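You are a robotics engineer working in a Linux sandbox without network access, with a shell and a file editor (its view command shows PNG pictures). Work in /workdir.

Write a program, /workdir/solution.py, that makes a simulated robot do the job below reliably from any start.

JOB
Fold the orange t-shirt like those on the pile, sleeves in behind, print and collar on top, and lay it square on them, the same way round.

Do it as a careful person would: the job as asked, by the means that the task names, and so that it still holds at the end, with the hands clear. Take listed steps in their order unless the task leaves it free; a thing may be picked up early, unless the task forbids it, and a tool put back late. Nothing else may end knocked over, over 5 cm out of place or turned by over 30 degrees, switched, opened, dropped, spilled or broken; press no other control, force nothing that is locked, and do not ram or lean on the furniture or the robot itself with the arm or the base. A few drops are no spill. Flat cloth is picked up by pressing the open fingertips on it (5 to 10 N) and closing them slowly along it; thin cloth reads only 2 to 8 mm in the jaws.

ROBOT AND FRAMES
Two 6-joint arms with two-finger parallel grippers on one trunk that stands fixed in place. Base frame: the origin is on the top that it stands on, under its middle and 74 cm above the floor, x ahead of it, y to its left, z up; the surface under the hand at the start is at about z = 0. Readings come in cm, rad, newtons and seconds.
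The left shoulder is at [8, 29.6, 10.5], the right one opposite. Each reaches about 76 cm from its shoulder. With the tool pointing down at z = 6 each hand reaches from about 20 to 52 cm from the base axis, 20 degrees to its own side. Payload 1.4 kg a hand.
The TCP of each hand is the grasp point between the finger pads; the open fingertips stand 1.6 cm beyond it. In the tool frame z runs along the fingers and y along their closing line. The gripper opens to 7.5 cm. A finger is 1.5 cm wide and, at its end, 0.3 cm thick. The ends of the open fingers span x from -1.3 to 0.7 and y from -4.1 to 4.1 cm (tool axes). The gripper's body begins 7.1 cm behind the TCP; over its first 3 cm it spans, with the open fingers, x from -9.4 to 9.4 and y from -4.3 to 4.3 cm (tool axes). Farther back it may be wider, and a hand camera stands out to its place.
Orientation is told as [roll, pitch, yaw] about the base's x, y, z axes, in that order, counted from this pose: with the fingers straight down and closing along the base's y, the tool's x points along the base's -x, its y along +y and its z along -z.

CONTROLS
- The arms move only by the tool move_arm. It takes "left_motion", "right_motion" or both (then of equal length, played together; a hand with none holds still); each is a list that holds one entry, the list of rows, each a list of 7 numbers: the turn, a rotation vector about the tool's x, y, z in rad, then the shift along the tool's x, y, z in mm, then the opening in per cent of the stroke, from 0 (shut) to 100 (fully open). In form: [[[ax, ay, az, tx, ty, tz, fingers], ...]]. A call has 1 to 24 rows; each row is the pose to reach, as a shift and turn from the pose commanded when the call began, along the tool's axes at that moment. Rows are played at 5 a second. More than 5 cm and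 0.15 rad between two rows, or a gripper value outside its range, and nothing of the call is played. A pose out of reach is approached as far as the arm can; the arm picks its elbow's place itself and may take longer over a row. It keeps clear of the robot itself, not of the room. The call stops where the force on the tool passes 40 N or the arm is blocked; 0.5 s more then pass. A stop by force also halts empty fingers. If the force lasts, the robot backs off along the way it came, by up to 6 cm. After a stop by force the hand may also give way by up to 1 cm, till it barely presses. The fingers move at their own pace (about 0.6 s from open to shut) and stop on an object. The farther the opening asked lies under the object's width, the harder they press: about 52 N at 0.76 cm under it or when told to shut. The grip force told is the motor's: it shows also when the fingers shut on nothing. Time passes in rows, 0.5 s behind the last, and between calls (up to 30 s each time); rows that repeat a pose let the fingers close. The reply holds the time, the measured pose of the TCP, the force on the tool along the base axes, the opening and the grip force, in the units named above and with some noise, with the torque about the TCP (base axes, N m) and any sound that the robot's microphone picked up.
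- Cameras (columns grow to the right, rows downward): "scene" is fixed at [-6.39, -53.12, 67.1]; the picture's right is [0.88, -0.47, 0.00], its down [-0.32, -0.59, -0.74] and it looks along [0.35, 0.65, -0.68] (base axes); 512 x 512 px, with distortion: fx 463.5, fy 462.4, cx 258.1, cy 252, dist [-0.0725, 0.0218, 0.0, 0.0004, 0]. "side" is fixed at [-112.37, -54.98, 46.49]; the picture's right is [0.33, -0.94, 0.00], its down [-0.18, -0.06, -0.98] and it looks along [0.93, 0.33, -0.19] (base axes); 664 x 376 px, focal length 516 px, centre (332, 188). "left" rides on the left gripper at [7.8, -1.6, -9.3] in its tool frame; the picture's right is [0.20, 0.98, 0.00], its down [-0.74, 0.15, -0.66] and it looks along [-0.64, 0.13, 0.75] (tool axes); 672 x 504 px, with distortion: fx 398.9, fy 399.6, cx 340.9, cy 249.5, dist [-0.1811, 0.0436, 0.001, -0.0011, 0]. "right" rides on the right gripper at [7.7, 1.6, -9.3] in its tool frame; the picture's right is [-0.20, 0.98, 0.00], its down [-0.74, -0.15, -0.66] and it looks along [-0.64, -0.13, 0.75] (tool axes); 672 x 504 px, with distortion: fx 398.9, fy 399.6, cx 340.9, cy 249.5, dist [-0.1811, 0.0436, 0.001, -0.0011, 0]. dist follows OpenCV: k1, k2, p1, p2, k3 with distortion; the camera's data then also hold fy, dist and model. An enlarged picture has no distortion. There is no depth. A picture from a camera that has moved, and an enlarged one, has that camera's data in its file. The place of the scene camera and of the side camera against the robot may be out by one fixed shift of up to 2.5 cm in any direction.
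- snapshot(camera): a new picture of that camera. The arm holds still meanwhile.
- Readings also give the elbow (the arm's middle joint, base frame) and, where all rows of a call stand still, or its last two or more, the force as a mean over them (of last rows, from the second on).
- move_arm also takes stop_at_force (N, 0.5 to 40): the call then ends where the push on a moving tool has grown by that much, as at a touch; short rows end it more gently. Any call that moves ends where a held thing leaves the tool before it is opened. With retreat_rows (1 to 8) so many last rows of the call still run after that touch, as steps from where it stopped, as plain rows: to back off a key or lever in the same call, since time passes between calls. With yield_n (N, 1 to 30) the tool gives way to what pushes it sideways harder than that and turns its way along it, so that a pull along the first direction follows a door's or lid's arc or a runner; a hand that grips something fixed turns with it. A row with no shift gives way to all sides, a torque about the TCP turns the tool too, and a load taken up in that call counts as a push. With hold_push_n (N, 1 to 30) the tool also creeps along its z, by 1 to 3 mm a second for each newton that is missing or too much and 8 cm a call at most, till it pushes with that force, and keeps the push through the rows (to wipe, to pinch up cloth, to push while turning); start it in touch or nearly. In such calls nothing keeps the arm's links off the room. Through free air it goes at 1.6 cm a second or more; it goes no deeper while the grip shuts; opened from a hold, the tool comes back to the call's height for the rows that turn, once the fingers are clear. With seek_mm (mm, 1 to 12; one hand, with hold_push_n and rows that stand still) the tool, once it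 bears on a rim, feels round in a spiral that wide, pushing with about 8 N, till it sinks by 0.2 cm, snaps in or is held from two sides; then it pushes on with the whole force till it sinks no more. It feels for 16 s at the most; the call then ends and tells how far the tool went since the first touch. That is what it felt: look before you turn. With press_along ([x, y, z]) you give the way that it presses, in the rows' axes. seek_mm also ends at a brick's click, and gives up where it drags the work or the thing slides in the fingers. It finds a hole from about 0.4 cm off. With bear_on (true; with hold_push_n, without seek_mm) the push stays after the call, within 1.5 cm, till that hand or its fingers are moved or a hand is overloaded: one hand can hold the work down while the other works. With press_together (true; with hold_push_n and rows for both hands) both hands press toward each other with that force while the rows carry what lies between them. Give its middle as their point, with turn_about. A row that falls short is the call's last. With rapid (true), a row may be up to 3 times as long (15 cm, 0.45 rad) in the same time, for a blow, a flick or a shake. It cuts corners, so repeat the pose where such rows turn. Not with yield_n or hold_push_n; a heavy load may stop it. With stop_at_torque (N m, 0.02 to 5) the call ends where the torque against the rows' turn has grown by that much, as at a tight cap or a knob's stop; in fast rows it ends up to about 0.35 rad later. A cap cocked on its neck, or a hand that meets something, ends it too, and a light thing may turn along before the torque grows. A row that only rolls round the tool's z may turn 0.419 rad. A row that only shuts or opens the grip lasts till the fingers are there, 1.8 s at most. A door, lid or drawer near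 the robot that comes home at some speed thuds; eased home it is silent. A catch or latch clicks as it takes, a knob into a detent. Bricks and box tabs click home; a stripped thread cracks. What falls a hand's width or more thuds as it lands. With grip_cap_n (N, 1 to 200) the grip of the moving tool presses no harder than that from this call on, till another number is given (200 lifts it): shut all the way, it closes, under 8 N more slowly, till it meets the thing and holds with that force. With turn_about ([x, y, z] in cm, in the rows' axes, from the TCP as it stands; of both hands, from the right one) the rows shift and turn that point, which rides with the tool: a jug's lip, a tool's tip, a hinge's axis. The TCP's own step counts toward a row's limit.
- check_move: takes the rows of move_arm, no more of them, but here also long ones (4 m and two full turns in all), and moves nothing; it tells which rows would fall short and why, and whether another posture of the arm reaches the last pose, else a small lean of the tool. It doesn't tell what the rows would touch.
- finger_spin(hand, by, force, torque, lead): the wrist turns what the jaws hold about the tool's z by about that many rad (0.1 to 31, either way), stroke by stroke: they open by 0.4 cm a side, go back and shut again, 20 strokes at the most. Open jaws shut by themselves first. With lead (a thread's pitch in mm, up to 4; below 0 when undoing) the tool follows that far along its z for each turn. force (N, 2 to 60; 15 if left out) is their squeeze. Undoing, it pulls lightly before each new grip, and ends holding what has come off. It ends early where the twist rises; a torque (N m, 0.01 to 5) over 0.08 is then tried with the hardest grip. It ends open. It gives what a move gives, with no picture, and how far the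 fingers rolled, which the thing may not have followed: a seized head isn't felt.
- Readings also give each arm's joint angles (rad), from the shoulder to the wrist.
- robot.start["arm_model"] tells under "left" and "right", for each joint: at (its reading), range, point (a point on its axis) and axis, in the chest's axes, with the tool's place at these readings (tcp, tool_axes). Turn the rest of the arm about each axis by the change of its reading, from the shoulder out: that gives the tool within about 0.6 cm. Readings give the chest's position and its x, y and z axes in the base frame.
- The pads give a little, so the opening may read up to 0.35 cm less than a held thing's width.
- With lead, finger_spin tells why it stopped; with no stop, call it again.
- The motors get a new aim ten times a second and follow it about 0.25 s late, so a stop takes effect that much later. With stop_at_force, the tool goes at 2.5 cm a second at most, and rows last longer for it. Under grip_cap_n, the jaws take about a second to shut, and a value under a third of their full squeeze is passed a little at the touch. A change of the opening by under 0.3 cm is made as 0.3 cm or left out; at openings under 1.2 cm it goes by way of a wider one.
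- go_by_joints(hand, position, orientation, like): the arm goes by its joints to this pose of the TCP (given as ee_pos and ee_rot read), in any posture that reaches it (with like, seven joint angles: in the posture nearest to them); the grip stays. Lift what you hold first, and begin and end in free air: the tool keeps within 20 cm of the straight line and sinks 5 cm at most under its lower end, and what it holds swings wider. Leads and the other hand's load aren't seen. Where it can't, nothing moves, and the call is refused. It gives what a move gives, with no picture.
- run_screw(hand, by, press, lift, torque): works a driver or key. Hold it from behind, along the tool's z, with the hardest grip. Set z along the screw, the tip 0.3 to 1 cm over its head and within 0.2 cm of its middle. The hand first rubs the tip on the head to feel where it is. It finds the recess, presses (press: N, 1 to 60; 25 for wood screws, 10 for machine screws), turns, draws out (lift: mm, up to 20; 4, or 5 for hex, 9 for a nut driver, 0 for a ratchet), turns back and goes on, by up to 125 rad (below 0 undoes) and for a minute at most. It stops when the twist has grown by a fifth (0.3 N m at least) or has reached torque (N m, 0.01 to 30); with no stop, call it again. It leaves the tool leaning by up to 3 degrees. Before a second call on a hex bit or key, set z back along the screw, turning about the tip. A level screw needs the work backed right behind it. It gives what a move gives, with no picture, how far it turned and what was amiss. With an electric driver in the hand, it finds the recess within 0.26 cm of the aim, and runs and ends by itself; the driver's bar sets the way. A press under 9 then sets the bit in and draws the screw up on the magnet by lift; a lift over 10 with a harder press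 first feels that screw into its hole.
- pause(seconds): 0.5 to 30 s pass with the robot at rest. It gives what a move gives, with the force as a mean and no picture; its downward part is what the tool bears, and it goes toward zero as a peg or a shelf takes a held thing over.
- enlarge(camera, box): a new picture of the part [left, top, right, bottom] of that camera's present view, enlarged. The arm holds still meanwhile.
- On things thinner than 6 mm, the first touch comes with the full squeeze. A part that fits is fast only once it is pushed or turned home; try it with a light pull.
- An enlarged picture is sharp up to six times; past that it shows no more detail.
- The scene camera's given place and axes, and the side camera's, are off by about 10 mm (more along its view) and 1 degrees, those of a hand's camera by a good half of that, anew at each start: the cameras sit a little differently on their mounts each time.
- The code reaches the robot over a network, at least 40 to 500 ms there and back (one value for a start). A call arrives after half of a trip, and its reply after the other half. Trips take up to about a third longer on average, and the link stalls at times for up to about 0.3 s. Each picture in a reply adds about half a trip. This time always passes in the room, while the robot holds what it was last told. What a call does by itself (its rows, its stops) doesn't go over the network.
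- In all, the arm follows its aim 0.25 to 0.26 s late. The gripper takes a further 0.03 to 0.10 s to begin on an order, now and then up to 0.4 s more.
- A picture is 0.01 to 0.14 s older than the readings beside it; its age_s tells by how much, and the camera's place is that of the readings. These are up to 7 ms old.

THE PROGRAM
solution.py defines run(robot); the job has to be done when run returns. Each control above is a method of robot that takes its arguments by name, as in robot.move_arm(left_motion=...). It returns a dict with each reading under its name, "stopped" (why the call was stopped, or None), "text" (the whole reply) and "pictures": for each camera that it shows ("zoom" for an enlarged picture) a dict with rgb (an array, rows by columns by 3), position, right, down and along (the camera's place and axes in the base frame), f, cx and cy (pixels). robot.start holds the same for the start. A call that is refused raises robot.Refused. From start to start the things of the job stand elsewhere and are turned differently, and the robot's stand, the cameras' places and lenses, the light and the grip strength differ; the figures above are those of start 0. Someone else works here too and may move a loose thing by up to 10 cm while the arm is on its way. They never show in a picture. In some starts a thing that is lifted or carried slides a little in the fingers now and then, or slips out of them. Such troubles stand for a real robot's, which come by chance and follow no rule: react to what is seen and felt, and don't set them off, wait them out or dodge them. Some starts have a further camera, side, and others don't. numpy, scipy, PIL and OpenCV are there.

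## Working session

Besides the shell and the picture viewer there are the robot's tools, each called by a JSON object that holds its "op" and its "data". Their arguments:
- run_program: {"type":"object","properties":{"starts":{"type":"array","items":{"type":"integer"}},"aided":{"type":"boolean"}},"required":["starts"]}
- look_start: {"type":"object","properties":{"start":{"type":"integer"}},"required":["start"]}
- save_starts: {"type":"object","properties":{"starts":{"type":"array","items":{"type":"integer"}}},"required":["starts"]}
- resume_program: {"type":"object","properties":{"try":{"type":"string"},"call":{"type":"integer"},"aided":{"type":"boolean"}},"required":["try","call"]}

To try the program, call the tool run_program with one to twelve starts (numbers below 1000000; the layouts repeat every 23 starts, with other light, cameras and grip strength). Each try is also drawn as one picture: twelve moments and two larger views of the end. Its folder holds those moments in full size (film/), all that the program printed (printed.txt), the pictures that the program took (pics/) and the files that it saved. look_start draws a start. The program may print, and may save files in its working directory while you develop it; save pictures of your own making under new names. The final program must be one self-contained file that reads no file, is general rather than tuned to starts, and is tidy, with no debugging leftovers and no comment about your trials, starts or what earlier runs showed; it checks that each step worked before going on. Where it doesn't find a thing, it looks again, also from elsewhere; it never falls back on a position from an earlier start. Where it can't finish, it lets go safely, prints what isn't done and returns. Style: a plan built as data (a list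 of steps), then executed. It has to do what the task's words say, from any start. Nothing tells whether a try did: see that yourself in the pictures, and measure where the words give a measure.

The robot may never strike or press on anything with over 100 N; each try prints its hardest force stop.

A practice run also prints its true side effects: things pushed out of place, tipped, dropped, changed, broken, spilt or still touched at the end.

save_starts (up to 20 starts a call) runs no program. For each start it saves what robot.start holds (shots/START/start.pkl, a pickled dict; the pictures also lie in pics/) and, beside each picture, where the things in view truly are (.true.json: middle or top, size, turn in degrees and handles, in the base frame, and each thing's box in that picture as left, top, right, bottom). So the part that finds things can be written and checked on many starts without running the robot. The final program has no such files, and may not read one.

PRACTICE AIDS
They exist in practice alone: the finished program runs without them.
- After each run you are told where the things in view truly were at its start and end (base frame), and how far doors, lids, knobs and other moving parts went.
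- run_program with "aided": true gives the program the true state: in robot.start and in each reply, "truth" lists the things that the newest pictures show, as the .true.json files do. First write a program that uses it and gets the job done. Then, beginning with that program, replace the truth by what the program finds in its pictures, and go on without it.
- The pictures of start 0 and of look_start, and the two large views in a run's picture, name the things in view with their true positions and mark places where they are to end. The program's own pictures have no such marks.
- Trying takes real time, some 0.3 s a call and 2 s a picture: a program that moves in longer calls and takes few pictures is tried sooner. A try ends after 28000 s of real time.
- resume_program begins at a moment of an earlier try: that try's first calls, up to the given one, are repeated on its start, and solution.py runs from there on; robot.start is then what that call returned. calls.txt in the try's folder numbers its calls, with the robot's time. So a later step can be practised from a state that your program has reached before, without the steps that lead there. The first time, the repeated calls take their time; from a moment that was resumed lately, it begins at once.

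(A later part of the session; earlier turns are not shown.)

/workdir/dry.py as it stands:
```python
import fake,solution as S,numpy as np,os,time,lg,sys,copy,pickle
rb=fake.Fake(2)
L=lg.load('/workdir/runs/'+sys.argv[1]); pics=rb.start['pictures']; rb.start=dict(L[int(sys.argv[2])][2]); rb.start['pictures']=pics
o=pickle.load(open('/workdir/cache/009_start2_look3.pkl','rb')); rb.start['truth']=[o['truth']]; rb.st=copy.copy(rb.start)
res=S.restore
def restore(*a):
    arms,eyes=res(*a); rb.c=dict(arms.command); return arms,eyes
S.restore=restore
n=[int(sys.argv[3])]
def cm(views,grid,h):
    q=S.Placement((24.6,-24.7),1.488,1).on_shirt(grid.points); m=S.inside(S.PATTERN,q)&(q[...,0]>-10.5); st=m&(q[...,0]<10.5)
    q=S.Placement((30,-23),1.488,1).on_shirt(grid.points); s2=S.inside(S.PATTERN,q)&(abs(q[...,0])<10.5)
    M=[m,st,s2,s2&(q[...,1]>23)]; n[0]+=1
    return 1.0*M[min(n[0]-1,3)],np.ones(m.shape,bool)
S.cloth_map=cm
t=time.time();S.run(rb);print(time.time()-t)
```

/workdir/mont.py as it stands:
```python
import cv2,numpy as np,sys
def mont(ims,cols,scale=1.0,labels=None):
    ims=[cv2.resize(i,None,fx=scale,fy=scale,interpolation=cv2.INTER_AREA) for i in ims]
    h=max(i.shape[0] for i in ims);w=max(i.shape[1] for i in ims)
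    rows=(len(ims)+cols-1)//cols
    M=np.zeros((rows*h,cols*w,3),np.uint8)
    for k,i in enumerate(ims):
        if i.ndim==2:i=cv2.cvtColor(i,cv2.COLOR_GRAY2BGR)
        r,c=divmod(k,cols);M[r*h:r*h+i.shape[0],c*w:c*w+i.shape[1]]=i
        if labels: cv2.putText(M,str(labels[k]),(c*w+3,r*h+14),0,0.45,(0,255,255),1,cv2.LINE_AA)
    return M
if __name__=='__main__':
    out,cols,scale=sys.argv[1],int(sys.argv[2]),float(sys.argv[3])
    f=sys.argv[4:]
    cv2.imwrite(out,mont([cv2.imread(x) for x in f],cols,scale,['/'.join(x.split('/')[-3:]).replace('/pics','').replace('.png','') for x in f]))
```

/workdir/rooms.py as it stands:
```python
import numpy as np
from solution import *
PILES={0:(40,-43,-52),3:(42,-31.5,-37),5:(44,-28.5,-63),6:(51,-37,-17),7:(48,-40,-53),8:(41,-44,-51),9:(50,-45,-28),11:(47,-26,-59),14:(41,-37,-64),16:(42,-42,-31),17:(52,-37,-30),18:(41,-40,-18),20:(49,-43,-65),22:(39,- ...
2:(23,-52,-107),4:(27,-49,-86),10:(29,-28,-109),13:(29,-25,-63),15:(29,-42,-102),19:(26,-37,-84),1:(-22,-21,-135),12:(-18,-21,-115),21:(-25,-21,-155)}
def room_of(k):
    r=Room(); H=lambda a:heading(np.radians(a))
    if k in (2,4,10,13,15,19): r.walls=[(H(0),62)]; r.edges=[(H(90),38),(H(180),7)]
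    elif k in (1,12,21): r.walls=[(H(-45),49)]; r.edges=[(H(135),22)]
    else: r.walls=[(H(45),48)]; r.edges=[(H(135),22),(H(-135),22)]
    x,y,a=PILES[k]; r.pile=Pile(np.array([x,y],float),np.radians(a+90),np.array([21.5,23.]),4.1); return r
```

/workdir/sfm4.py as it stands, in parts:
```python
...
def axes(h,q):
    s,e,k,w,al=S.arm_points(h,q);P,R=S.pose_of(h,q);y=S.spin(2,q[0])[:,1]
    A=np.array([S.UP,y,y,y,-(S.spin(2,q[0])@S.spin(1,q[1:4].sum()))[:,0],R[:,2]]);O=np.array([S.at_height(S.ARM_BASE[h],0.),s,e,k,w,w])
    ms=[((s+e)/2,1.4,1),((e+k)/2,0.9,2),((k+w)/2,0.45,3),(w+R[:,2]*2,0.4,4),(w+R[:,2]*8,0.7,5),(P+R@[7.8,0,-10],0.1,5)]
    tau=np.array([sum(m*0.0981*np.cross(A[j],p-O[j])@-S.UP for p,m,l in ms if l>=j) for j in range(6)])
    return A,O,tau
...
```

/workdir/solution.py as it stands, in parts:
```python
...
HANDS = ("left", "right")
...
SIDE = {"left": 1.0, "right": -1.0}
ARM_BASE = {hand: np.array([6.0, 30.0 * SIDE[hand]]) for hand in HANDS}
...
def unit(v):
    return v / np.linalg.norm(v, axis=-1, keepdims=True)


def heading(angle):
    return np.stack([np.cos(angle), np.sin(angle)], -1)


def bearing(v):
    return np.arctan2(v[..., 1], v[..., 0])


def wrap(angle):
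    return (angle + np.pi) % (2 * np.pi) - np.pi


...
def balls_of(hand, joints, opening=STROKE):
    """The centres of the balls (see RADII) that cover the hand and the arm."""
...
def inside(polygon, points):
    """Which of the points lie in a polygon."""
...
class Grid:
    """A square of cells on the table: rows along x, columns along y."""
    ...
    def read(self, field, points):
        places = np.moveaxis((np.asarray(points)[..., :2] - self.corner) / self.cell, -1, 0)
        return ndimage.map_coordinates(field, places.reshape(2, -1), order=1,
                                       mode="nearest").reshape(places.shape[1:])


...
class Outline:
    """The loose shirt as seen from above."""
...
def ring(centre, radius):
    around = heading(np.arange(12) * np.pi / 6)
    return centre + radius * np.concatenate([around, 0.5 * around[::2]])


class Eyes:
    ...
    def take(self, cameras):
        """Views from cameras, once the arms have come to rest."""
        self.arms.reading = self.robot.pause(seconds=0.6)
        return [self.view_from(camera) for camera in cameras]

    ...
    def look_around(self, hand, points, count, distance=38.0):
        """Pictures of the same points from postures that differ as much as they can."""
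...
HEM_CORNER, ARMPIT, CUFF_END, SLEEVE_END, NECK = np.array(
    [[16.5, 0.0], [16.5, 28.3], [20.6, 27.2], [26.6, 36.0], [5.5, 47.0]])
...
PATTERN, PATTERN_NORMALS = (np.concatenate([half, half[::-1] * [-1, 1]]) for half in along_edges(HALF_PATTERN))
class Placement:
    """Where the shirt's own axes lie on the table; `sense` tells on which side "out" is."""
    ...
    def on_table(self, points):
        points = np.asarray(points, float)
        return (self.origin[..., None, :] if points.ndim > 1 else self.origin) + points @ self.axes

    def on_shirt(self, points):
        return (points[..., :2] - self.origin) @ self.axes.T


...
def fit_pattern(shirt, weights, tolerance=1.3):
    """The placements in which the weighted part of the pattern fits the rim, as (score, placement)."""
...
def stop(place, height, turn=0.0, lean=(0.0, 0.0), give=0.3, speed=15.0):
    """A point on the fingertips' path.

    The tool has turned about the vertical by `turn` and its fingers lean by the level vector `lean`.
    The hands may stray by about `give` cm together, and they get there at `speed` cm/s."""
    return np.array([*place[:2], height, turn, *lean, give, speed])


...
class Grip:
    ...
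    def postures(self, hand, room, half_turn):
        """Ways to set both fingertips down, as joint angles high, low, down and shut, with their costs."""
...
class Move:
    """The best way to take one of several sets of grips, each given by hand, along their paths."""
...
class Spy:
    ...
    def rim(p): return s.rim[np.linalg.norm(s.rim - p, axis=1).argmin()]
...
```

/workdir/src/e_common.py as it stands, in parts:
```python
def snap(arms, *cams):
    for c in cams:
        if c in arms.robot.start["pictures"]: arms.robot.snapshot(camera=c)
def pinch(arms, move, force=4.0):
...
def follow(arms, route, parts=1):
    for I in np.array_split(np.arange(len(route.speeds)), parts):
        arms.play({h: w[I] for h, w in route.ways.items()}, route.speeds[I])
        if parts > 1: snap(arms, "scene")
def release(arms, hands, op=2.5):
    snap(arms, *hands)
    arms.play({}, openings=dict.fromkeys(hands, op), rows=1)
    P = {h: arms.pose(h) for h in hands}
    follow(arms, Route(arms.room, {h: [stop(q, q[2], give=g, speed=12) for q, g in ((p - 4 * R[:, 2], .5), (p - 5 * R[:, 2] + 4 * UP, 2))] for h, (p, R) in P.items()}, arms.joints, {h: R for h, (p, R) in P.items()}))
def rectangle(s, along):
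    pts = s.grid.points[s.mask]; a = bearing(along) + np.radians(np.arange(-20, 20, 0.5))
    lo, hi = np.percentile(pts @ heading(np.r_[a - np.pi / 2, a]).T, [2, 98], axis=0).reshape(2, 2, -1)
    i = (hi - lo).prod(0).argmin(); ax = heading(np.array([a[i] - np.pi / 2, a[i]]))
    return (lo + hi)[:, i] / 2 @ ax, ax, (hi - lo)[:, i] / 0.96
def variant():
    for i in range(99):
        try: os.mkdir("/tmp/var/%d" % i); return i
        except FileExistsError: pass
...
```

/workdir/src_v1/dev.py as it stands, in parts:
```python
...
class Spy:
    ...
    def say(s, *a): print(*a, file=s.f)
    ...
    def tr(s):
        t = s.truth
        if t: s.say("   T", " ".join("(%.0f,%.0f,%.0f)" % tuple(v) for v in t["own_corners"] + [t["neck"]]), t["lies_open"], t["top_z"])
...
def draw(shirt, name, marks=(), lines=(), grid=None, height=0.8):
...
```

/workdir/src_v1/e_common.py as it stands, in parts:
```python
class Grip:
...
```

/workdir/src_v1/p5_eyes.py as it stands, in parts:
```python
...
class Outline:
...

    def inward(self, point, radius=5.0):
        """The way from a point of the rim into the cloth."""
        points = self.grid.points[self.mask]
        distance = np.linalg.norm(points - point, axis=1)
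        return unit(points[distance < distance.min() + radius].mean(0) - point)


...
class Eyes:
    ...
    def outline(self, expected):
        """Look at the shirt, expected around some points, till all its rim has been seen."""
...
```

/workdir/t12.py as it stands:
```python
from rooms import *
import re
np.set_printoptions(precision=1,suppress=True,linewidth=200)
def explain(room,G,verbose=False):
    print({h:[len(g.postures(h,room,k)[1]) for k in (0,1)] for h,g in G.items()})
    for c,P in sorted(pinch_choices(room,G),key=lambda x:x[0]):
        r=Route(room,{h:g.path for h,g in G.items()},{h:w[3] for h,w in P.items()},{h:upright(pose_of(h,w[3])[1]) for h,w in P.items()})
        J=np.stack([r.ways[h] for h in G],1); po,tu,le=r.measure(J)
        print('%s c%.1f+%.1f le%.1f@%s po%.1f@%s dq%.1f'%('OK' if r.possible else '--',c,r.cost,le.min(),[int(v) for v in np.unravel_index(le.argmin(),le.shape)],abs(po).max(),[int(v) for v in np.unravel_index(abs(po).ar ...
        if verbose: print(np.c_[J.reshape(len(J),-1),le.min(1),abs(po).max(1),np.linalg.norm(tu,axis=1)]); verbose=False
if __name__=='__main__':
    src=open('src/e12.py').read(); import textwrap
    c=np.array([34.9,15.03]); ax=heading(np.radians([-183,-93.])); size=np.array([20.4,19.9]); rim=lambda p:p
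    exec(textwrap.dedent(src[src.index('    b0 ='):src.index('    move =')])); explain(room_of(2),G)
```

```bash
cd /workdir; sed -n 1,147p src/e4.py; ls runs | tr '\n' ' '
```

```text
def probe(r, arms):
    rng = np.random.default_rng(START); out = []
    lo, hi = [-2.4, -0.7, 0.6, -1.2, -1.3, -1.98], [2.4, 1.3, 2.7, 1.47, 1.3, 1.98]
    def gaps(h, j, o):
        b = balls_of(h, j); n = len(HAND_BALLS)
        return np.stack([gap(b, RADII, balls_of(OTHER[h], o), RADII), gap(b[..., :-3, :], RADII[:-3], TRUNK_BALLS[:, :3], TRUNK_BALLS[:, 3]),
                gap(b[..., :n, :], RADII[:n], b[..., -5:, :], RADII[-5:]), (b[..., :n, 2] - RADII[:n]).min(-1) + 8,
                ((b[..., 8, :2] - b[..., -1, :2]) * unit(b[..., -2, :2] - b[..., -1, :2])).sum(-1)], -1)
    t0 = time.time()
    while time.time() - t0 < 500:
        h = HANDS[rng.integers(2)]; o = OTHER[h]; kind = len(out) % 3
        B = rng.uniform(lo, hi, (300, 6)); O = rng.uniform(lo, hi, (300, 6)); A = np.clip(B + rng.normal(size=B.shape) * 0.25, lo, hi)
        if kind == 0: B[:, 0] = -SIDE[h] * abs(B[:, 0]) * 0.6; O[:, 0] = -SIDE[o] * abs(O[:, 0]) * 0.6; A[:, 0] = B[:, 0] + rng.normal(size=300) * .3
        else: O[:] = arms.joints[o]
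        gA, gB = gaps(h, A, O), gaps(h, B, O)
        ok = np.flatnonzero((gA.min(1) > 5) & (gB[:, kind] < -2) & (np.delete(gB, kind, 1).min(1) > 4))
        for i in ok[:6]:
            s = np.linspace(0, 1, 7)[1:, None]
            W = {h: np.r_[arms.joints[h] + s * (A[i] - arms.joints[h]), A[i] + np.linspace(0, 1, 19)[1:, None] * (B[i] - A[i])], o: np.r_[arms.joints[o] + s * (O[i] - arms.joints[o]), [O[i]] * 18]}
            if min(gaps(h, W[h][:6], W[o][:6]).min(), gaps(o, W[o][:6], W[h][:6]).min()) < 4: continue
            m = {}
            for k in HANDS:
                p, R = arms.command[k]; P, X = pose_of(k, W[k])
                m[k + "_motion"] = [np.c_[Rotation.from_matrix(R.T @ X).as_rotvec(), 10 * (P - p) @ R, np.full(24, 100.)].tolist()]
            try: out.append((h, kind, W, r.r.check_move(**m)["text"]))
            except r.Refused as e: out.append((h, kind, W, "refused " + str(e)))
            break
    pickle.dump(out, open("probe.pkl", "wb"))

def draw(shirt, name, marks=()):
    g = shirt.grid; acc = 0; ws = 1e-6
    for v in shirt.views:
        w = (v.steepness(g) ** 6 * (v.from_above(v.clear, g, 0.4) > 0.99))[..., None]; acc = acc + w * v.from_above(v.rgb, g, 0.8); ws = ws + w
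    im = np.ascontiguousarray((acc / ws)[::-1, ::-1, ::-1].astype(np.uint8)); n = len(im) - 1
    px = lambda p: (n - ((np.asarray(p)[..., :2] - g.corner) / g.cell)[..., ::-1]).round().astype(np.int32)
    cv2.polylines(im, [px(shirt.rim)], True, (0, 255, 255), 1)
    for t, p in marks: cv2.circle(im, tuple(map(int, px(p))), 2, (255, 0, 0), -1); cv2.putText(im, t, tuple(map(int, px(p) + 3)), 0, 0.45, (255, 0, 0), 1)
    cv2.imwrite(name, im)

def pinch(arms, eyes, grips, opening=4.5, force=4.0):
    """grips: hand -> (point, closing, slack)"""
    r = arms.robot
    opts = {h: arms.pinch_postures(h, np.array(g[0][:2]), g[1], g[2]) for h, g in grips.items()}
    if len(grips) == 2:
        c = opts["left"][2][:, None] + opts["right"][2] + 1.5 * arms_crowding(balls_of("left", opts["left"][0], opening)[:, None], balls_of("right", opts["right"][0], opening)[None])
        pick = dict(zip(HANDS, np.unravel_index(c.argmin(), c.shape)))
    else: pick = dict.fromkeys(grips, 0)
    down = {h: opts[h][0][i] for h, i in pick.items()}; above = {h: opts[h][1][i] for h, i in pick.items()}
    high = {}
    for h in grips:
        p, R = pose_of(h, above[h]); j, c = arms.postures(h, p + 5 * UP, R); high[h] = j[np.argmin(c + ((j - above[h]) ** 2).sum(1))]
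        if len(grips) == 1: arms.make_way(OTHER[h], balls_of(h, np.array([high[h], down[h], arms.joints[h]])), RADII, 8)
    arms.travel(high, dict.fromkeys(grips, opening))
    arms.play({h: [above[h]] for h in grips}); arms.trim(grips)
    for h in grips: r.snapshot(camera=h)
    press = {h: down[h] + push_offset(h, down[h], -force * UP) for h in grips}
    arms.play({h: [down[h], press[h]] for h in grips}, 8.0)
    for attempt in range(2):
        try:
            if CLOSE == 0: arms.play({h: [press[h] + push_offset(h, down[h], -2.0 * UP)] for h in grips}, openings=dict.fromkeys(grips, 0.0), rows=7)
            else: arms.play({h: [press[h]] for h in grips}, openings=dict.fromkeys(grips, 0.0), rows=CLOSE)
            break
        except Failure: pass
    held = {h: pose_of(h, down[h]) for h in grips}
    arms.play({h: [above[h], high[h]] for h in grips})
    for h in grips: r.snapshot(camera=h)
    if min(arms.width(h) for h in grips) < 0.08: raise Failure("empty")
    return held
def release(arms, hands, op=3.5):
    arms.play({}, openings=dict.fromkeys(hands, op), rows=1)
    arms.carry({h: [(arms.pose(h)[0] + 8 * UP, arms.pose(h)[1])] for h in hands})
def shake(arms, hands, n=3):
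    rows = {}
    for h in hands:
        q = arms.joints[h].copy(); dq = np.array([0, 0.06, -0.17, -0.05, 0, 0]); q[2] = max(q[2], 0.7)
        rows[h] = np.array([q + dq, q - dq] * n + [arms.joints[h]])
    arms.send(rows, {h: np.zeros(len(rows[h])) for h in hands})
YC = 6.0
def lay2(arms, held, span, height=56):
    r = arms.robot
    line = bearing(held["left"][0] - held["right"][0])
    W = {h: spin(2, wrap(np.pi / 2 - line)) @ held[h][1] for h in HANDS}
    P = lambda pts, sp: {h: [(np.array([x, YC + SIDE[h] * sp / 2, z], float), W[h]) for x, z in pts] for h in HANDS}
    sp = max(min(span, np.linalg.norm(held["left"][0] - held["right"][0])), 22)
    arms.carry(P([(34, 30), (40, height)], sp), 25)
    while sp < 72:
        got = np.linalg.norm(arms.measured("left")[0] - arms.measured("right")[0])
        if sp - got > 3.5: break
        sp = max(sp + 7, span); arms.carry(P([(40, height)], sp))
    r.say("   span", sp, got); sp = got + 0.5
    shake(arms, HANDS)
    r.tr(); r.snapshot(camera="scene")
    if "side" in r.start["pictures"]: r.snapshot(camera="side")
    low = min(p[2] for p in r.truth["own_corners"] + [r.truth["neck"]]); L = height - low + 2
    arms.carry(P([(50, L + 2), (50, L - 6), (max(50 - L * 0.7, 22), 11), (max(50 - L, 15), 4)], sp), 20)
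    arms.carry(P([(max(50 - L, 15), 3.5)], sp - 2))
    release(arms, HANDS)
def string(arms, h, held, height):
    p, R = held[h]; s = SIDE[h]
    path = {h: [(np.array([40, YC - s * 20, height]), R), (np.array([40, YC - s * 27, height - 12]), R), (np.array([40, YC + s * 24, 5.]), R)]}
    if h == "right": path = {h: [(np.array([25, 11, 64.]), R), (np.array([22, 16, 52.]), R), (np.array([50, -27, 5.]), R)]}
    arms.travel({OTHER[h]: np.array([-s * 1.0, -0.7, 1.9, 1.3, 0, 0.])})
    arms.carry({h: path[h][:1]}, 25); arms.robot.tr(); arms.robot.snapshot(camera="scene")
    arms.carry({h: path[h][1:]}, 22)
    release(arms, [h])
CLOSE = [0, 1, 2][START // 23 % 3]
def run(robot):
    r = Spy(robot); room = Room()
    arms = r.arms = Arms(r, room)
    try:
        if START >= 2300: probe(r, arms)
        else: go(r, arms, Eyes(r, arms))
    except Exception: r.say(traceback.format_exc()); print("failed")
def go(r, arms, eyes):
    r.tag = "survey"; middle, views = survey(arms, eyes); room = arms.room; p = room.pile
    r.say("SURVEY", [(round(np.degrees(bearing(n))), float(o)) for n, o in room.walls + room.edges], "pile", p.centre.round(1), round(np.degrees(p.collar) - 90, 1), p.size.round(1), round(p.top, 1))
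    r.say("ERR", *[np.degrees(arms.misread[h]).round(1) for h in HANDS], *[eyes.mount_error[h][:3].round(1) for h in HANDS])
    pickle.dump((arms.misread, eyes.mount_error, room.walls, room.edges, vars(p)), open("cal.pkl", "wb"))
    n = [0]
    def look(c=(33.0, YC), rad=26):
        r.tag = "look%d" % n[0]; s = eyes.outline(ring(np.array(c), rad)); r.tr(); r.tag = "work"
        t = r.truth; K = np.array(t["own_corners"] + [t["neck"]])[:, :2]; r.say("   area", s.area)
        draw(s, "top%d.png" % n[0], zip("1234n", K)); n[0] += 1
        return s, K
    s, K = look(middle, 16)
    if abs(bearing(room.walls[0][0])) > 0.3: return
    across = START // 69 % 2
    def grip(p, slack=0.5, across=across):
        p = s.rim[np.linalg.norm(s.rim - p, axis=1).argmin()]; d = s.inward(p)
        return (p + (1.6 if across else 1.0) * d, bearing(d) + across * np.pi / 2, slack)
    def far(p): return s.rim[np.linalg.norm(s.rim - p, axis=1).argmax()]
    def pair(a, b):
        if a[1] < b[1]: a, b = b, a
        return pinch(arms, eyes, {"left": grip(a), "right": grip(b)})
    def step1(): string(arms, "left", pinch(arms, eyes, {"left": grip(K[4], 1.0)}), 56)
    def step2(): string(arms, "right", pinch(arms, eyes, {"right": grip(far([40, 60]))}), 65)
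    def step3(): a = far([40, 60]); lay2(arms, pair(a, far(a)), 58, 45)
    def step4(): lay2(arms, pair(K[0], K[1]), 38)
    def step5(): lay2(arms, pair(K[2], K[3]), 42)
    for f in (step1, step2, step3, step4, step5):
        for attempt in range(2):
            try: f(); done = True
            except Failure as e:
                r.say("FAIL", f.__name__, e); done = False; arms.play({}, openings=dict.fromkeys(HANDS, STROKE))
            s, K = look()
            if done: break
003_start24 004_start0 005_start2 006_start25 006_start48 006_start71 006_start94 007_start117 007_start140 007_start163 007_start186 007_start2 007_start209 007_start232 007_start25 007_start255 007_start48 007_start71 007_start94 008_start0 008_start1 008_start11 008_start130 008_start2 008_start2302 008_start2304 008_start27 008_start5 008_start61 008_start88 008_start96 009_start0 009_start1 009_start11 009_start130 009_start2 009_start27 009_start48 009_start5 009_start61 009_start71 009_start88 009_start96 010_start2 011_start2 012_start2 013_start2 014_start2 015_start2 016_start2 017_start2 019_start117 019_start2 019_start25 019_start48 019_start71 019_start94 020_start2 021_start2 022_start2 023_start2 
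```

```bash
cd /workdir
python3 - <<'EOF'
import re
s=open('src/p5_eyes.py').read()
s=s.replace('''    def inward(self, point, radius=5.0):''','''    def nearest(self, point):
        return self.rim[np.linalg.norm(self.rim - point, axis=1).argmin()]

    def tip(self, near, way):
        """The point of the rim near a place that stands out farthest in a direction."""
        return self.rim[((self.rim - near) @ unit(way) - 0.06 * ((self.rim - near) ** 2).sum(1)).argmax()]

    def inward(self, point, radius=5.0):''')
open('src/p5_eyes.py','w').write(s)
EOF
cat > src/p8_moves.py <<'EOF'


# ---------------------------------------------------------------- the moves of folding

BITE = 2.8
MODE = dict(hem=[-1.0, 0.3], hem_turn=0.0, open=[-1.0, -0.3], open_turn=0.0)


def either_way(grips):
    return [dict(zip(hands, grips)) for hands in (HANDS, HANDS[::-1])]


def arch(start, goal, land, turns=(0.0, 0.0), splay=0.0):
    """The path that folds cloth over, so that the part in the air always hangs straight down."""
    back, top = unit(start - goal), (np.linalg.norm(start - goal) + land) / 2
    turns = np.interp([0.35, 0.65, 1.0], [0, 1], turns)
    return [stop(start - 0.85 * top * back, 0.85 * top, turns[0], splay + 0.1 * back, 0.7, 16),
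            stop(start - 1.15 * top * back, 0.85 * top, turns[1], splay + 0.4 * back, 0.5, 12),
            stop(goal, land, turns[2], splay + 0.9 * back, 0.3, 12)]


def side_fold(shirt, width, corners):
    """Take a hem corner and a sleeve's end, and fold that side in."""
    choices = []
    for corner, ways in zip(corners, ([[-0.5, 0.87], [-0.87, 0.5]], [[-0.9, -0.45], [-0.3, -0.95]])):
        choices.append([])
        for way in ways @ shirt.axes:
            held = corner + BITE * way
            goal = shirt.on_table(shirt.on_shirt(held) * [-1, 1] + [width + 1.7, 0])
            choices[-1].append(Grip(corner, way, arch(held, goal, 1.2)))
    return [option for grips in itertools.product(*choices) for option in either_way(grips)]


def towed(strip, length, distance, turn):
    """Where a strip comes to lie when it is towed by its hem."""
    collar = strip.on_table([0, length]) - distance * heading(strip.collar + turn / 2)
    return Placement(collar - length * heading(strip.collar + turn), strip.collar + turn, strip.sense)


def half_fold(strip, length, corners, distance, turn, height):
    """Take a strip's hem corners, tow it by them and lay them on its shoulders."""
    grips = {}
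    for hand, corner in corners.items():
        inward = unit(np.array(MODE["hem"])) * [SIDE[hand], 1]
        edge = strip.on_shirt(corner) + 1.6 * np.maximum(np.abs(inward[::-1]) - np.abs(inward), 0) * [-SIDE[hand], 1]
        held = edge + BITE * inward
        path = []
        for share in (0.15, 0.55, 1.0):
            moved = towed(strip, length, share * distance, share * turn)
            splay = -0.3 * SIDE[hand] * moved.axes[0]
            path.append(stop(moved.on_table(held + [0, height ** 2 / 30]), height, share * turn, splay, 0.4, 10))
        path += arch(moved.on_table(held), moved.on_table([held[0], length - 1.8 - held[1]]), 1.8,
                     (turn, turn + SIDE[hand] * MODE["hem_turn"]), splay)
        grips[hand] = Grip(strip.on_table(edge), inward @ strip.axes, path[0 if distance else 3:])
    return [grips]


def delivery(packet, size, corners, pile, detour=()):
    """Take the open corners of a packet that lies face down, and lay it face up on the pile, fold first."""
    turn, grips = wrap(pile.collar - packet.collar - np.pi), {}
    goal = Placement(pile.centre - size[1] / 2 * pile.axes[1], pile.collar, -1)
    for hand, corner in corners.items():
        inward = unit(np.array(MODE["open"])) * [SIDE[hand], 1]
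        edge = packet.on_shirt(corner)
        out, hang = edge + 3.2 * inward
        splay, extra = -0.4 * SIDE[hand], -SIDE[hand] * MODE["open_turn"]
        path = [stop(packet.on_table([out, share * hang]), z, twist * extra, [splay, 0] @ packet.axes, give, 12)
                for share, z, twist, give in ((0.8, 0.35 * hang, 0.15, 1), (0.4, 0.75 * hang, 0.35, 2), (0, hang + 4, 0.5, 4))]
        path += [stop(goal.on_table([out, up]), pile.top + z, turn + twist * extra, [splay, -lean] @ goal.axes, give, speed)
                 for up, z, twist, lean, give, speed in (
                     (-1, hang + 4, 0.5, 0, 3, 16), (2.5, hang - 1, 0.5, 0, 0.6, 7), (0.55 * hang, 0.65 * hang, 0.7, 0.3, 0.5, 10),
                     (0.85 * hang, 0.35 * hang, 0.9, 0.7, 0.4, 10), (hang, 1.8, 1, 1.0, 0.3, 8))]
        grips[hand] = Grip(corner, inward @ packet.axes, path, 3.6, 0.2, 5.0, 0.3, 0.12)
    return [grips]
EOF
cat > src/e14.py <<'EOF'
BASE = "012_start2"
def do(arms, options, parts=1):
    move = Move(arms.room, options); arms.robot.say("   move", round(move.cost, 1)); pinch(arms, move); follow(arms, move.route, parts); release(arms, move.grips)
def go(r, arms, eyes):
    n = [0]; V = variant(); r.say("variant", V, time.ctime())
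    def look(pts):
        r.tag = "look%d" % n[0]; s = eyes.outline(pts); r.tr(); r.tag = "work"
        t = r.truth; K = np.array(t["own_corners"] + [t["neck"]])[:, :2]; r.say("   area", s.area)
        draw(s, "top%d.png" % n[0], zip("1234n", K), grid=Grid(s.centre, 28, 0.125)); n[0] += 1
        return s
    box = lambda w, t0, t1: np.array([[x, t] for x in (-w, 0, w) for t in np.linspace(t0, t1, 5)])
    pl = Placement((24.6, -24.7), 1.488, 1)
    s = look(pl.on_table(np.maximum(PATTERN[::9], [-12, -9])))
    sc, pl = fit_pattern(s, 1.0 * (PATTERN[:, 0] > -9))[0]; out, along = pl.axes
    do(arms, side_fold(pl, 21.6, [s.tip(pl.on_table(HEM_CORNER), out - along), s.tip(pl.on_table(SLEEVE_END), out + 0.3 * along)]))
    s = look(pl.on_table(box(12, -2, 49)))
    c, ax, size = rectangle(s, along); r.say("rect", c, np.degrees(bearing(ax[1])), size)
    b0 = bearing(ax[1]); turn = np.radians(122) - b0; C = np.array([27., 6]); G = {}
    for h, q in (("left", np.array([-size[0] / 2, 19])), ("right", np.array([size[0] / 2, -17]))):
        e = s.nearest(c + q @ ax); d = SIDE[h] * ax[0]; q = (e + 2.8 * d - c) @ ax.T
        G[h] = Grip(e, d, [stop(Placement(c + k * (C - c), b0 + k * turn, 1).on_table(q), z, k * turn, speed=10) for k, z in ((0.3, 1.8), (0.65, 1.5), (1, 1.5), (1, 0.8))])
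    do(arms, [G]); pl = Placement(C, b0 + turn, 1)
    s = look(pl.on_table(box(12, -25, 25)))
    c, ax, size = rectangle(s, pl.axes[1]); r.say("rect", c, np.degrees(bearing(ax[1])), size)
EOF
cat src/p[1-9]*.py src/dev.py src/e_common.py src/e14.py | sed '/^def delivery(E/,+3d' > solution.py
sed -i '/^def delivery(E/,+3d' src/e_common.py
cat > t15.py <<'EOF'
from t12 import *
import solution as S, time
room=room_of(2)
g=Grip(np.array([30,-10.]),np.array([0,1.]),[],tilt=0.12,opening=5)
for half in (0,1):
    j,c=g.postures('right',room,half)
    if len(c): print(half,balls_of('right',j[0][2],5)[:2])
for name,mode in dict(side=dict(hem=[-1.0, 0.3], hem_turn=0.0, open=[-1.0, -0.3], open_turn=0.0),hinge=dict(hem=[-.2, 1], hem_turn=0.0, open=[-.2, -1], open_turn=0.0),diag=dict(hem=[-1, 1], hem_turn=1.3, open=[-1, -1], open_turn=1.3)).items():
    S.MODE.update(mode); print(name)
    a=np.radians(122); strip=Placement(np.array([27,6])-23.5*heading(a),a,1)
    explain(room,half_fold(strip,47,{h:strip.on_table([SIDE[h]*10.8,0]) for h in HANDS},16,0.3,6)[0])
    t=towed(strip,47,16,0.3); p=Placement(t.on_table([0,23]),t.collar,1); print(p.origin)
    explain(room,delivery(p,np.array([21.6,24]),{h:p.on_table([SIDE[h]*10.8,20]) for h in HANDS},room.pile)[0])
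EOF
python3 t15.py; mkdir -p /tmp/dry; cd /tmp/dry; rm -rf /tmp/var/* log.pkl; START=2 python3 /workdir/dry.py 012_start2 32 0; grep -v '^#' dev.txt; rm -rf /tmp/var/*
```

```text
0 [[ 30.3  -7.    1.3]
 [ 30.3 -12.6   0.7]]
1 [[ 28.7 -12.3   0.6]
 [ 30.3  -7.    1.2]]
side
{'left': [0, 11], 'right': [60, 58]}
-- c0.7+1.3 le-2.1@[5, 0] po6.2@[5, 0] dq0.3
-- c1.4+1.3 le-2.1@[5, 0] po6.2@[5, 0] dq0.3
[43.1 -1.9]
{'left': [0, 60], 'right': [32, 60]}
-- c0.6+1.9 le-1.2@[22, 66] po6.6@[22, 1] dq0.9
-- c9.8+2.1 le-1.2@[22, 66] po6.6@[22, 1] dq0.6
hinge
{'left': [0, 0], 'right': [60, 0]}
[43.1 -1.9]
{'left': [37, 60], 'right': [0, 60]}
OK c4.4+0.8 le0.7@[22, 63] po0.7@[15, 1] dq0.5
OK c4.7+0.9 le0.9@[21, 211] po1.1@[15, 4] dq0.3
diag
{'left': [0, 1], 'right': [60, 10]}
-- c2.6+1.5 le-2.3@[5, 0] po6.5@[5, 0] dq0.4
-- c3.6+1.6 le-2.3@[5, 0] po6.5@[5, 0] dq0.4
[43.1 -1.9]
{'left': [0, 60], 'right': [0, 60]}
OK c14.2+1.7 le-0.4@[22, 66] po3.0@[22, 1] dq0.8
4.838659286499023
variant 0 Thu Dec 24 07:14:41 2026
   T (29,-21,1) (53,-1,0) (44,32,1) (38,10,1) (35,26,0) 0.47 3.7
   area 1322.3125
   move 1.2
   T (29,-21,1) (53,-1,0) (44,32,1) (38,10,1) (35,26,0) 0.47 3.7
   area 971.0625
rect [26.50709884 -1.63626371] 85.85901837594685 [20.96527626 46.28448267]
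   move 0.4
   T (29,-21,1) (53,-1,0) (44,32,1) (38,10,1) (35,26,0) 0.47 3.7
   area 971.625
rect [31.8236122   0.04233935] 101.99999999999999 [27.80290677 45.61291785]
```

```bash
cd /workdir; cat > t15.py <<'EOF'
from t12 import *
import solution as S, time
room=room_of(2)
def cost(o):
    try: return '%4.1f'%Move(room,o).cost
    except Failure: return '  - '
for name,mode in dict(side=dict(hem=[-1.0, 0.3], hem_turn=0.0, open=[-1.0, -0.3], open_turn=0.0),hinge=dict(hem=[-.2, 1], hem_turn=0.0, open=[-.2, -1], open_turn=0.0),diag=dict(hem=[-1, 1], hem_turn=1.3, open=[-1, -1], open_turn=1.3),diag2=dict(hem=[-1, 1], hem_turn=-1.3, open=[-1, -1], open_turn=-1.3)).items():
    S.MODE.update(mode); print(name)
    a=np.radians(122); strip=Placement(np.array([23,4])-23.5*heading(a),a,1)
    for d,f in ((12,0),(12,.2),(18,0),(18,.15)):
        t=towed(strip,47,d,f); p=Placement(t.on_table([0,23]),t.collar,1)
        print(d,f,cost(half_fold(strip,47,{h:strip.on_table([SIDE[h]*10.8,0]) for h in HANDS},d,f,6)),cost(delivery(p,np.array([21.6,24]),{h:p.on_table([SIDE[h]*10.8,20]) for h in HANDS},room.pile)))
EOF
python3 t15.py
```

```text
side
12 0  1.1   - 
12 0.2  0.8   - 
18 0  1.0   - 
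18 0.15  0.8   - 
hinge
12 0   -    - 
12 0.2   -   6.6
18 0   -   5.8
18 0.15   -   5.0
diag
12 0  2.3 17.8
12 0.2  2.5 16.1
18 0  2.7 16.3
18 0.15  2.8 16.1
diag2
12 0  2.2  8.5
12 0.2  2.1  7.7
18 0  2.2  8.0
18 0.15  2.0  7.7
```

```bash
cd /workdir; sed -i 's/C = np.array(\[27., 6\])/C = np.array([23.5, 4])/' src/e14.py; cat src/p[1-9]*.py src/dev.py src/e_common.py src/e14.py > solution.py; cd /tmp/dry; rm -rf /tmp/var/* log.pkl; START=2 python3 /workdir/dry.py 012_start2 32 0; grep -v '^#' dev.txt | grep -v "  T"; rm -rf /tmp/var/*
```

```text
4.7931227684021
variant 0 Thu Dec 24 07:15:23 2026
   area 1322.3125
   move 1.2
   area 971.0625
rect [26.50709884 -1.63626371] 85.85901837594685 [20.96527626 46.28448267]
   move 0.3
   area 971.625
rect [31.8236122   0.04233935] 101.99999999999999 [27.80290677 45.61291785]
```

{"op": "resume_program", "data": {"try": "012_start2", "call": 163, "aided": true}}

```text
start 2: the program ran to its end; ended at 305 s after 54 calls; force stops 0; side effects: none; picture: runs/024_start2/film.png
truly, at the start (base frame, cm): orange t-shirt middle [19.9, -1.0, 2.6], its own corners (two of the hem, then the upper outer ends) [[15.3, 0.6, 0.2], [20.7, -2.3, 2.7], [10.2, 7.0, 0.2], [17.8, -9.5, 0.1]], the middle of its top edge [27.0, 9.5, 0.3], 20% lying open; folded orange t-shirt middle [23.3, -51.9, 3.1], turned -107.0 degrees; folded orange t-shirt middle [23.2, -51.6, 1.0], turned -109.0 degrees
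truly, at the end (base frame, cm): orange t-shirt middle [24.5, 4.3, 0.7], its own corners (two of the hem, then the upper outer ends) [[41.2, -13.7, 1.4], [31.5, -17.0, 0.6], [21.5, 18.5, 1.5], [18.4, 8.4, 2.8]], the middle of its top edge [15.5, 23.9, 0.2], 53% lying open
```

```bash
cd /workdir; grep -v '^#' runs/024_start2/dev.txt; tail -5 runs/024_start2/calls.txt | cut -c1-100; rm -f v/m.png; python3 mont.py v/m.png 3 1 runs/024_start2/top[012].png
```

```text
variant 0 Thu Dec 24 07:15:46 2026
   T (43,-26,2) (23,-22,1) (32,13,2) (54,7,0) (29,21,0) 0.73 3.2
   area 1323.75
   move 0.7
   T (33,-23,3) (23,-22,1) (31,13,2) (24,6,3) (28,21,0) 0.53 3.9
   area 951.25
rect [25.80437387 -1.32216426] 90.80948843779207 [20.77834858 45.97053233]
   move 0.5
   T (41,-14,1) (32,-17,1) (22,18,2) (18,8,3) (16,24,0) 0.53 3.7
   area 966.125
rect [23.66831282  3.85441741] 117.5 [20.94646635 46.4697465 ]
213 300.6 s snapshot
214 302.5 s move_arm
215 303.9 s pause
216 304.1 s snapshot
217 304.5 s snapshot
```

View /workdir/v/m.png

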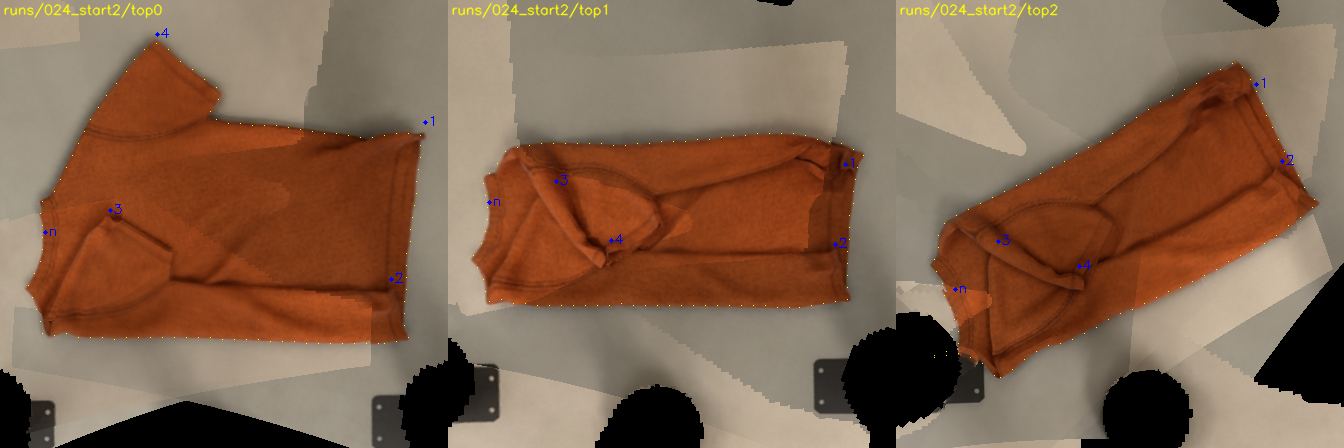

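```bash
cd /workdir
python3 - <<'EOF'
s=open('src/p8_moves.py').read()
s=s.replace('''pile.collar, -1)
''','''pile.collar, -1)
    for hand in HANDS:
        farthest = max(goal.on_table([[SIDE[hand] * (size[0] / 2 - 3), up] for up in (2, size[1] - 5)]) - ARM_BASE[hand], key=np.linalg.norm)
        goal.origin -= max(np.linalg.norm(farthest) - 73.0, 0) * unit(farthest)
''')
open('src/p8_moves.py','w').write(s)
EOF
cat > src/e15.py <<'EOF'
BASE = "024_start2"
MODES = [dict(hem=[-1, 1], hem_turn=-1.3, open=[-1, -1], open_turn=-1.3), dict(hem=[-1.0, 0.3], hem_turn=0.0, open=[-1.0, -0.3], open_turn=0.0)]
def do(arms, options, parts=1):
    move = Move(arms.room, options); arms.robot.say("   move", round(move.cost, 1)); pinch(arms, move); follow(arms, move.route, parts); release(arms, move.grips)
def go(r, arms, eyes):
    n = [0]; V = variant(); r.say("variant", V, time.ctime()); MODE.update(MODES[V])
    def look(pts):
        r.tag = "look%d" % n[0]; s = eyes.outline(pts); r.tr(); r.tag = "work"
        t = r.truth; K = np.array(t["own_corners"] + [t["neck"]])[:, :2]; r.say("   area", s.area)
        draw(s, "top%d.png" % n[0], zip("1234n", K), grid=Grid(s.centre, 28, 0.125)); n[0] += 1
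        return s
    box = lambda w, t0, t1: np.array([[x, t] for x in (-w, 0, w) for t in np.linspace(t0, t1, 5)])
    s = Outline(eyes.take(HANDS), Grid((28, 0), 58, 0.25), arms.room.pile)
    c, ax, size = rectangle(s, heading(2.05)); strip = Placement(c - size[1] / 2 * ax[1], bearing(ax[1]), 1)
    K = {h: s.tip(strip.on_table([SIDE[h] * size[0] / 2, 0]), [SIDE[h], -1] @ ax) for h in HANDS}
    do(arms, half_fold(strip, size[1], K, 16, 0.2, 4), 3)
    t = towed(strip, size[1], 16, 0.2); s = look(t.on_table(box(13, 20, 49)))
    c, ax, sz = rectangle(s, t.axes[1]); r.say("rect", t.on_shirt(c), np.degrees(bearing(ax[1]) - t.collar), sz, size); size = sz
    p = Placement(c - size[1] / 2 * ax[1], bearing(ax[1]), 1)
    K = {h: s.tip(p.on_table([SIDE[h] * size[0] / 2, size[1] - 2]), [SIDE[h], 1] @ ax) for h in HANDS}
    if V == 1: K = {h: s.nearest(K[h] + [SIDE[h] * 0.5, -1.6] @ ax) for h in HANDS}
    pile = arms.room.pile
    do(arms, delivery(p, size, K, pile), 6)
    s.views = eyes.look_around("right", ring(pile.centre, 17.0), 2, 40.0); r.tr(); snap(arms, "scene")
    draw(s, "top9.png", grid=Grid(pile.centre, 22.4, 0.1), height=5.5)
EOF
cat src/p[1-9]*.py src/dev.py src/e_common.py src/e15.py > solution.py
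python3 - <<'EOF'
s=open('/workdir/dry.py').read()
i=s.index('def cm(');j=s.index('S.cloth_map=cm')
s=s[:i]+'''def cm(views,grid,h):
    p=S.Placement(np.array([23.7,3.9])-23.3*S.heading(2.05),2.05,1)
    q=p.on_shirt(grid.points); st=S.inside(S.PATTERN,q)&(abs(q[...,0])<10.5)
    q=S.towed(p,47,16,.2).on_shirt(grid.points); s2=S.inside(S.PATTERN,q)&(abs(q[...,0])<10.5)
    M=[st,s2&(q[...,1]>23)]; n[0]+=1
    return 1.0*M[min(n[0]-1,1)],np.ones(st.shape,bool)
'''+s[j:]
open('/workdir/dry.py','w').write(s)
EOF
cd /tmp/dry; rm -rf /tmp/var/* log.pkl; for i in 0 1; do START=2 python3 /workdir/dry.py 024_start2 52 0; grep -v '^#' dev.txt | grep -v "  T"; done; rm -rf /tmp/var/*
```

```text
4.251310348510742
variant 0 Thu Dec 24 07:19:31 2026
   move 1.5
   area 488.25
rect [ 0.21203595 34.71307134] -2.0000000000000027 [20.92481325 23.39415624] [20.96979933 46.27446424]
   move 7.8
4.469385623931885
variant 1 Thu Dec 24 07:19:36 2026
   move 1.0
   area 488.25
rect [ 0.21203595 34.71307134] -2.0000000000000027 [20.92481325 23.39415624] [20.96979933 46.27446424]
   move 2.8
```

{"op": "resume_program", "data": {"try": "024_start2", "call": 215, "aided": true}}

```text
start 2: the program ran to its end; ended at 393 s after 65 calls; force stops 0; side effects: none; picture: runs/025_start2/film.png
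truly, at the start (base frame, cm): orange t-shirt middle [19.9, -1.0, 2.6], its own corners (two of the hem, then the upper outer ends) [[15.3, 0.6, 0.2], [20.7, -2.3, 2.7], [10.2, 7.0, 0.2], [17.8, -9.5, 0.1]], the middle of its top edge [27.0, 9.5, 0.3], 20% lying open; folded orange t-shirt middle [23.3, -51.9, 3.1], turned -107.0 degrees; folded orange t-shirt middle [23.2, -51.6, 1.0], turned -109.0 degrees
truly, at the end (base frame, cm): orange t-shirt middle [19.2, -45.0, 5.6], its own corners (two of the hem, then the upper outer ends) [[29.8, -42.3, 5.7], [21.9, -41.2, 5.6], [22.6, -45.0, 9.6], [16.7, -47.2, 5.3]], the middle of its top edge [19.7, -52.7, 8.1], 19% lying open; folded orange t-shirt middle [23.3, -51.9, 3.1], turned -107.0 degrees; folded orange t-shirt middle [23.2, -51.6, 1.0], turned -109.0 degrees
```

{"op": "resume_program", "data": {"try": "024_start2", "call": 215, "aided": true}}

```text
start 2: the program ran to its end; ended at 385 s after 61 calls; force stops 0; side effects: none; picture: runs/026_start2/film.png
truly, at the start (base frame, cm): orange t-shirt middle [19.9, -1.0, 2.6], its own corners (two of the hem, then the upper outer ends) [[15.3, 0.6, 0.2], [20.7, -2.3, 2.7], [10.2, 7.0, 0.2], [17.8, -9.5, 0.1]], the middle of its top edge [27.0, 9.5, 0.3], 20% lying open; folded orange t-shirt middle [23.3, -51.9, 3.1], turned -107.0 degrees; folded orange t-shirt middle [23.2, -51.6, 1.0], turned -109.0 degrees
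truly, at the end (base frame, cm): orange t-shirt middle [26.2, -49.9, 5.4], its own corners (two of the hem, then the upper outer ends) [[35.7, -42.2, 0.2], [34.5, -54.7, 4.3], [18.2, -50.5, 4.8], [25.8, -33.2, 0.3]], the middle of its top edge [17.6, -49.1, 6.1], 26% lying open; folded orange t-shirt middle [23.3, -51.9, 3.1], turned -107.0 degrees; folded orange t-shirt middle [23.2, -51.6, 1.0], turned -109.0 degrees
```

```bash
cd /workdir; grep -v '^#' runs/02[56]_start2/dev.txt; rm -f v/m.png; python3 mont.py v/m.png 2 1 runs/02[56]_start2/top[09].png
```

```text
runs/025_start2/dev.txt:variant 0 Thu Dec 24 07:22:11 2026
runs/025_start2/dev.txt:   move 0.9
runs/025_start2/dev.txt:   T (28,7,3) (30,1,3) (28,9,1) (27,-2,2) (21,11,0) 0.26 6.3
runs/025_start2/dev.txt:   area 464.125
runs/025_start2/dev.txt:rect [-0.16303172 30.25310421] 2.4999999999999973 [22.25494891 21.34022304] [20.97883153 39.35303897]
runs/025_start2/dev.txt:   move 7.4
runs/025_start2/dev.txt:   T (30,-42,6) (22,-41,6) (23,-45,10) (17,-47,5) (20,-53,8) 0.19 11.9
runs/026_start2/dev.txt:variant 1 Thu Dec 24 07:27:34 2026
runs/026_start2/dev.txt:   move 0.8
runs/026_start2/dev.txt:   T (38,6,4) (32,-2,3) (30,9,1) (28,-2,2) (23,12,0) 0.22 6.3
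runs/026_start2/dev.txt:   area 398.375
runs/026_start2/dev.txt:rect [ 0.21738481 31.18396311] 2.4999999999999973 [21.70399147 18.9837791 ] [20.97666618 39.12104365]
runs/026_start2/dev.txt:   move 2.3
runs/026_start2/dev.txt:   T (36,-42,0) (34,-55,4) (18,-50,5) (26,-33,0) (18,-49,6) 0.26 11.4
```

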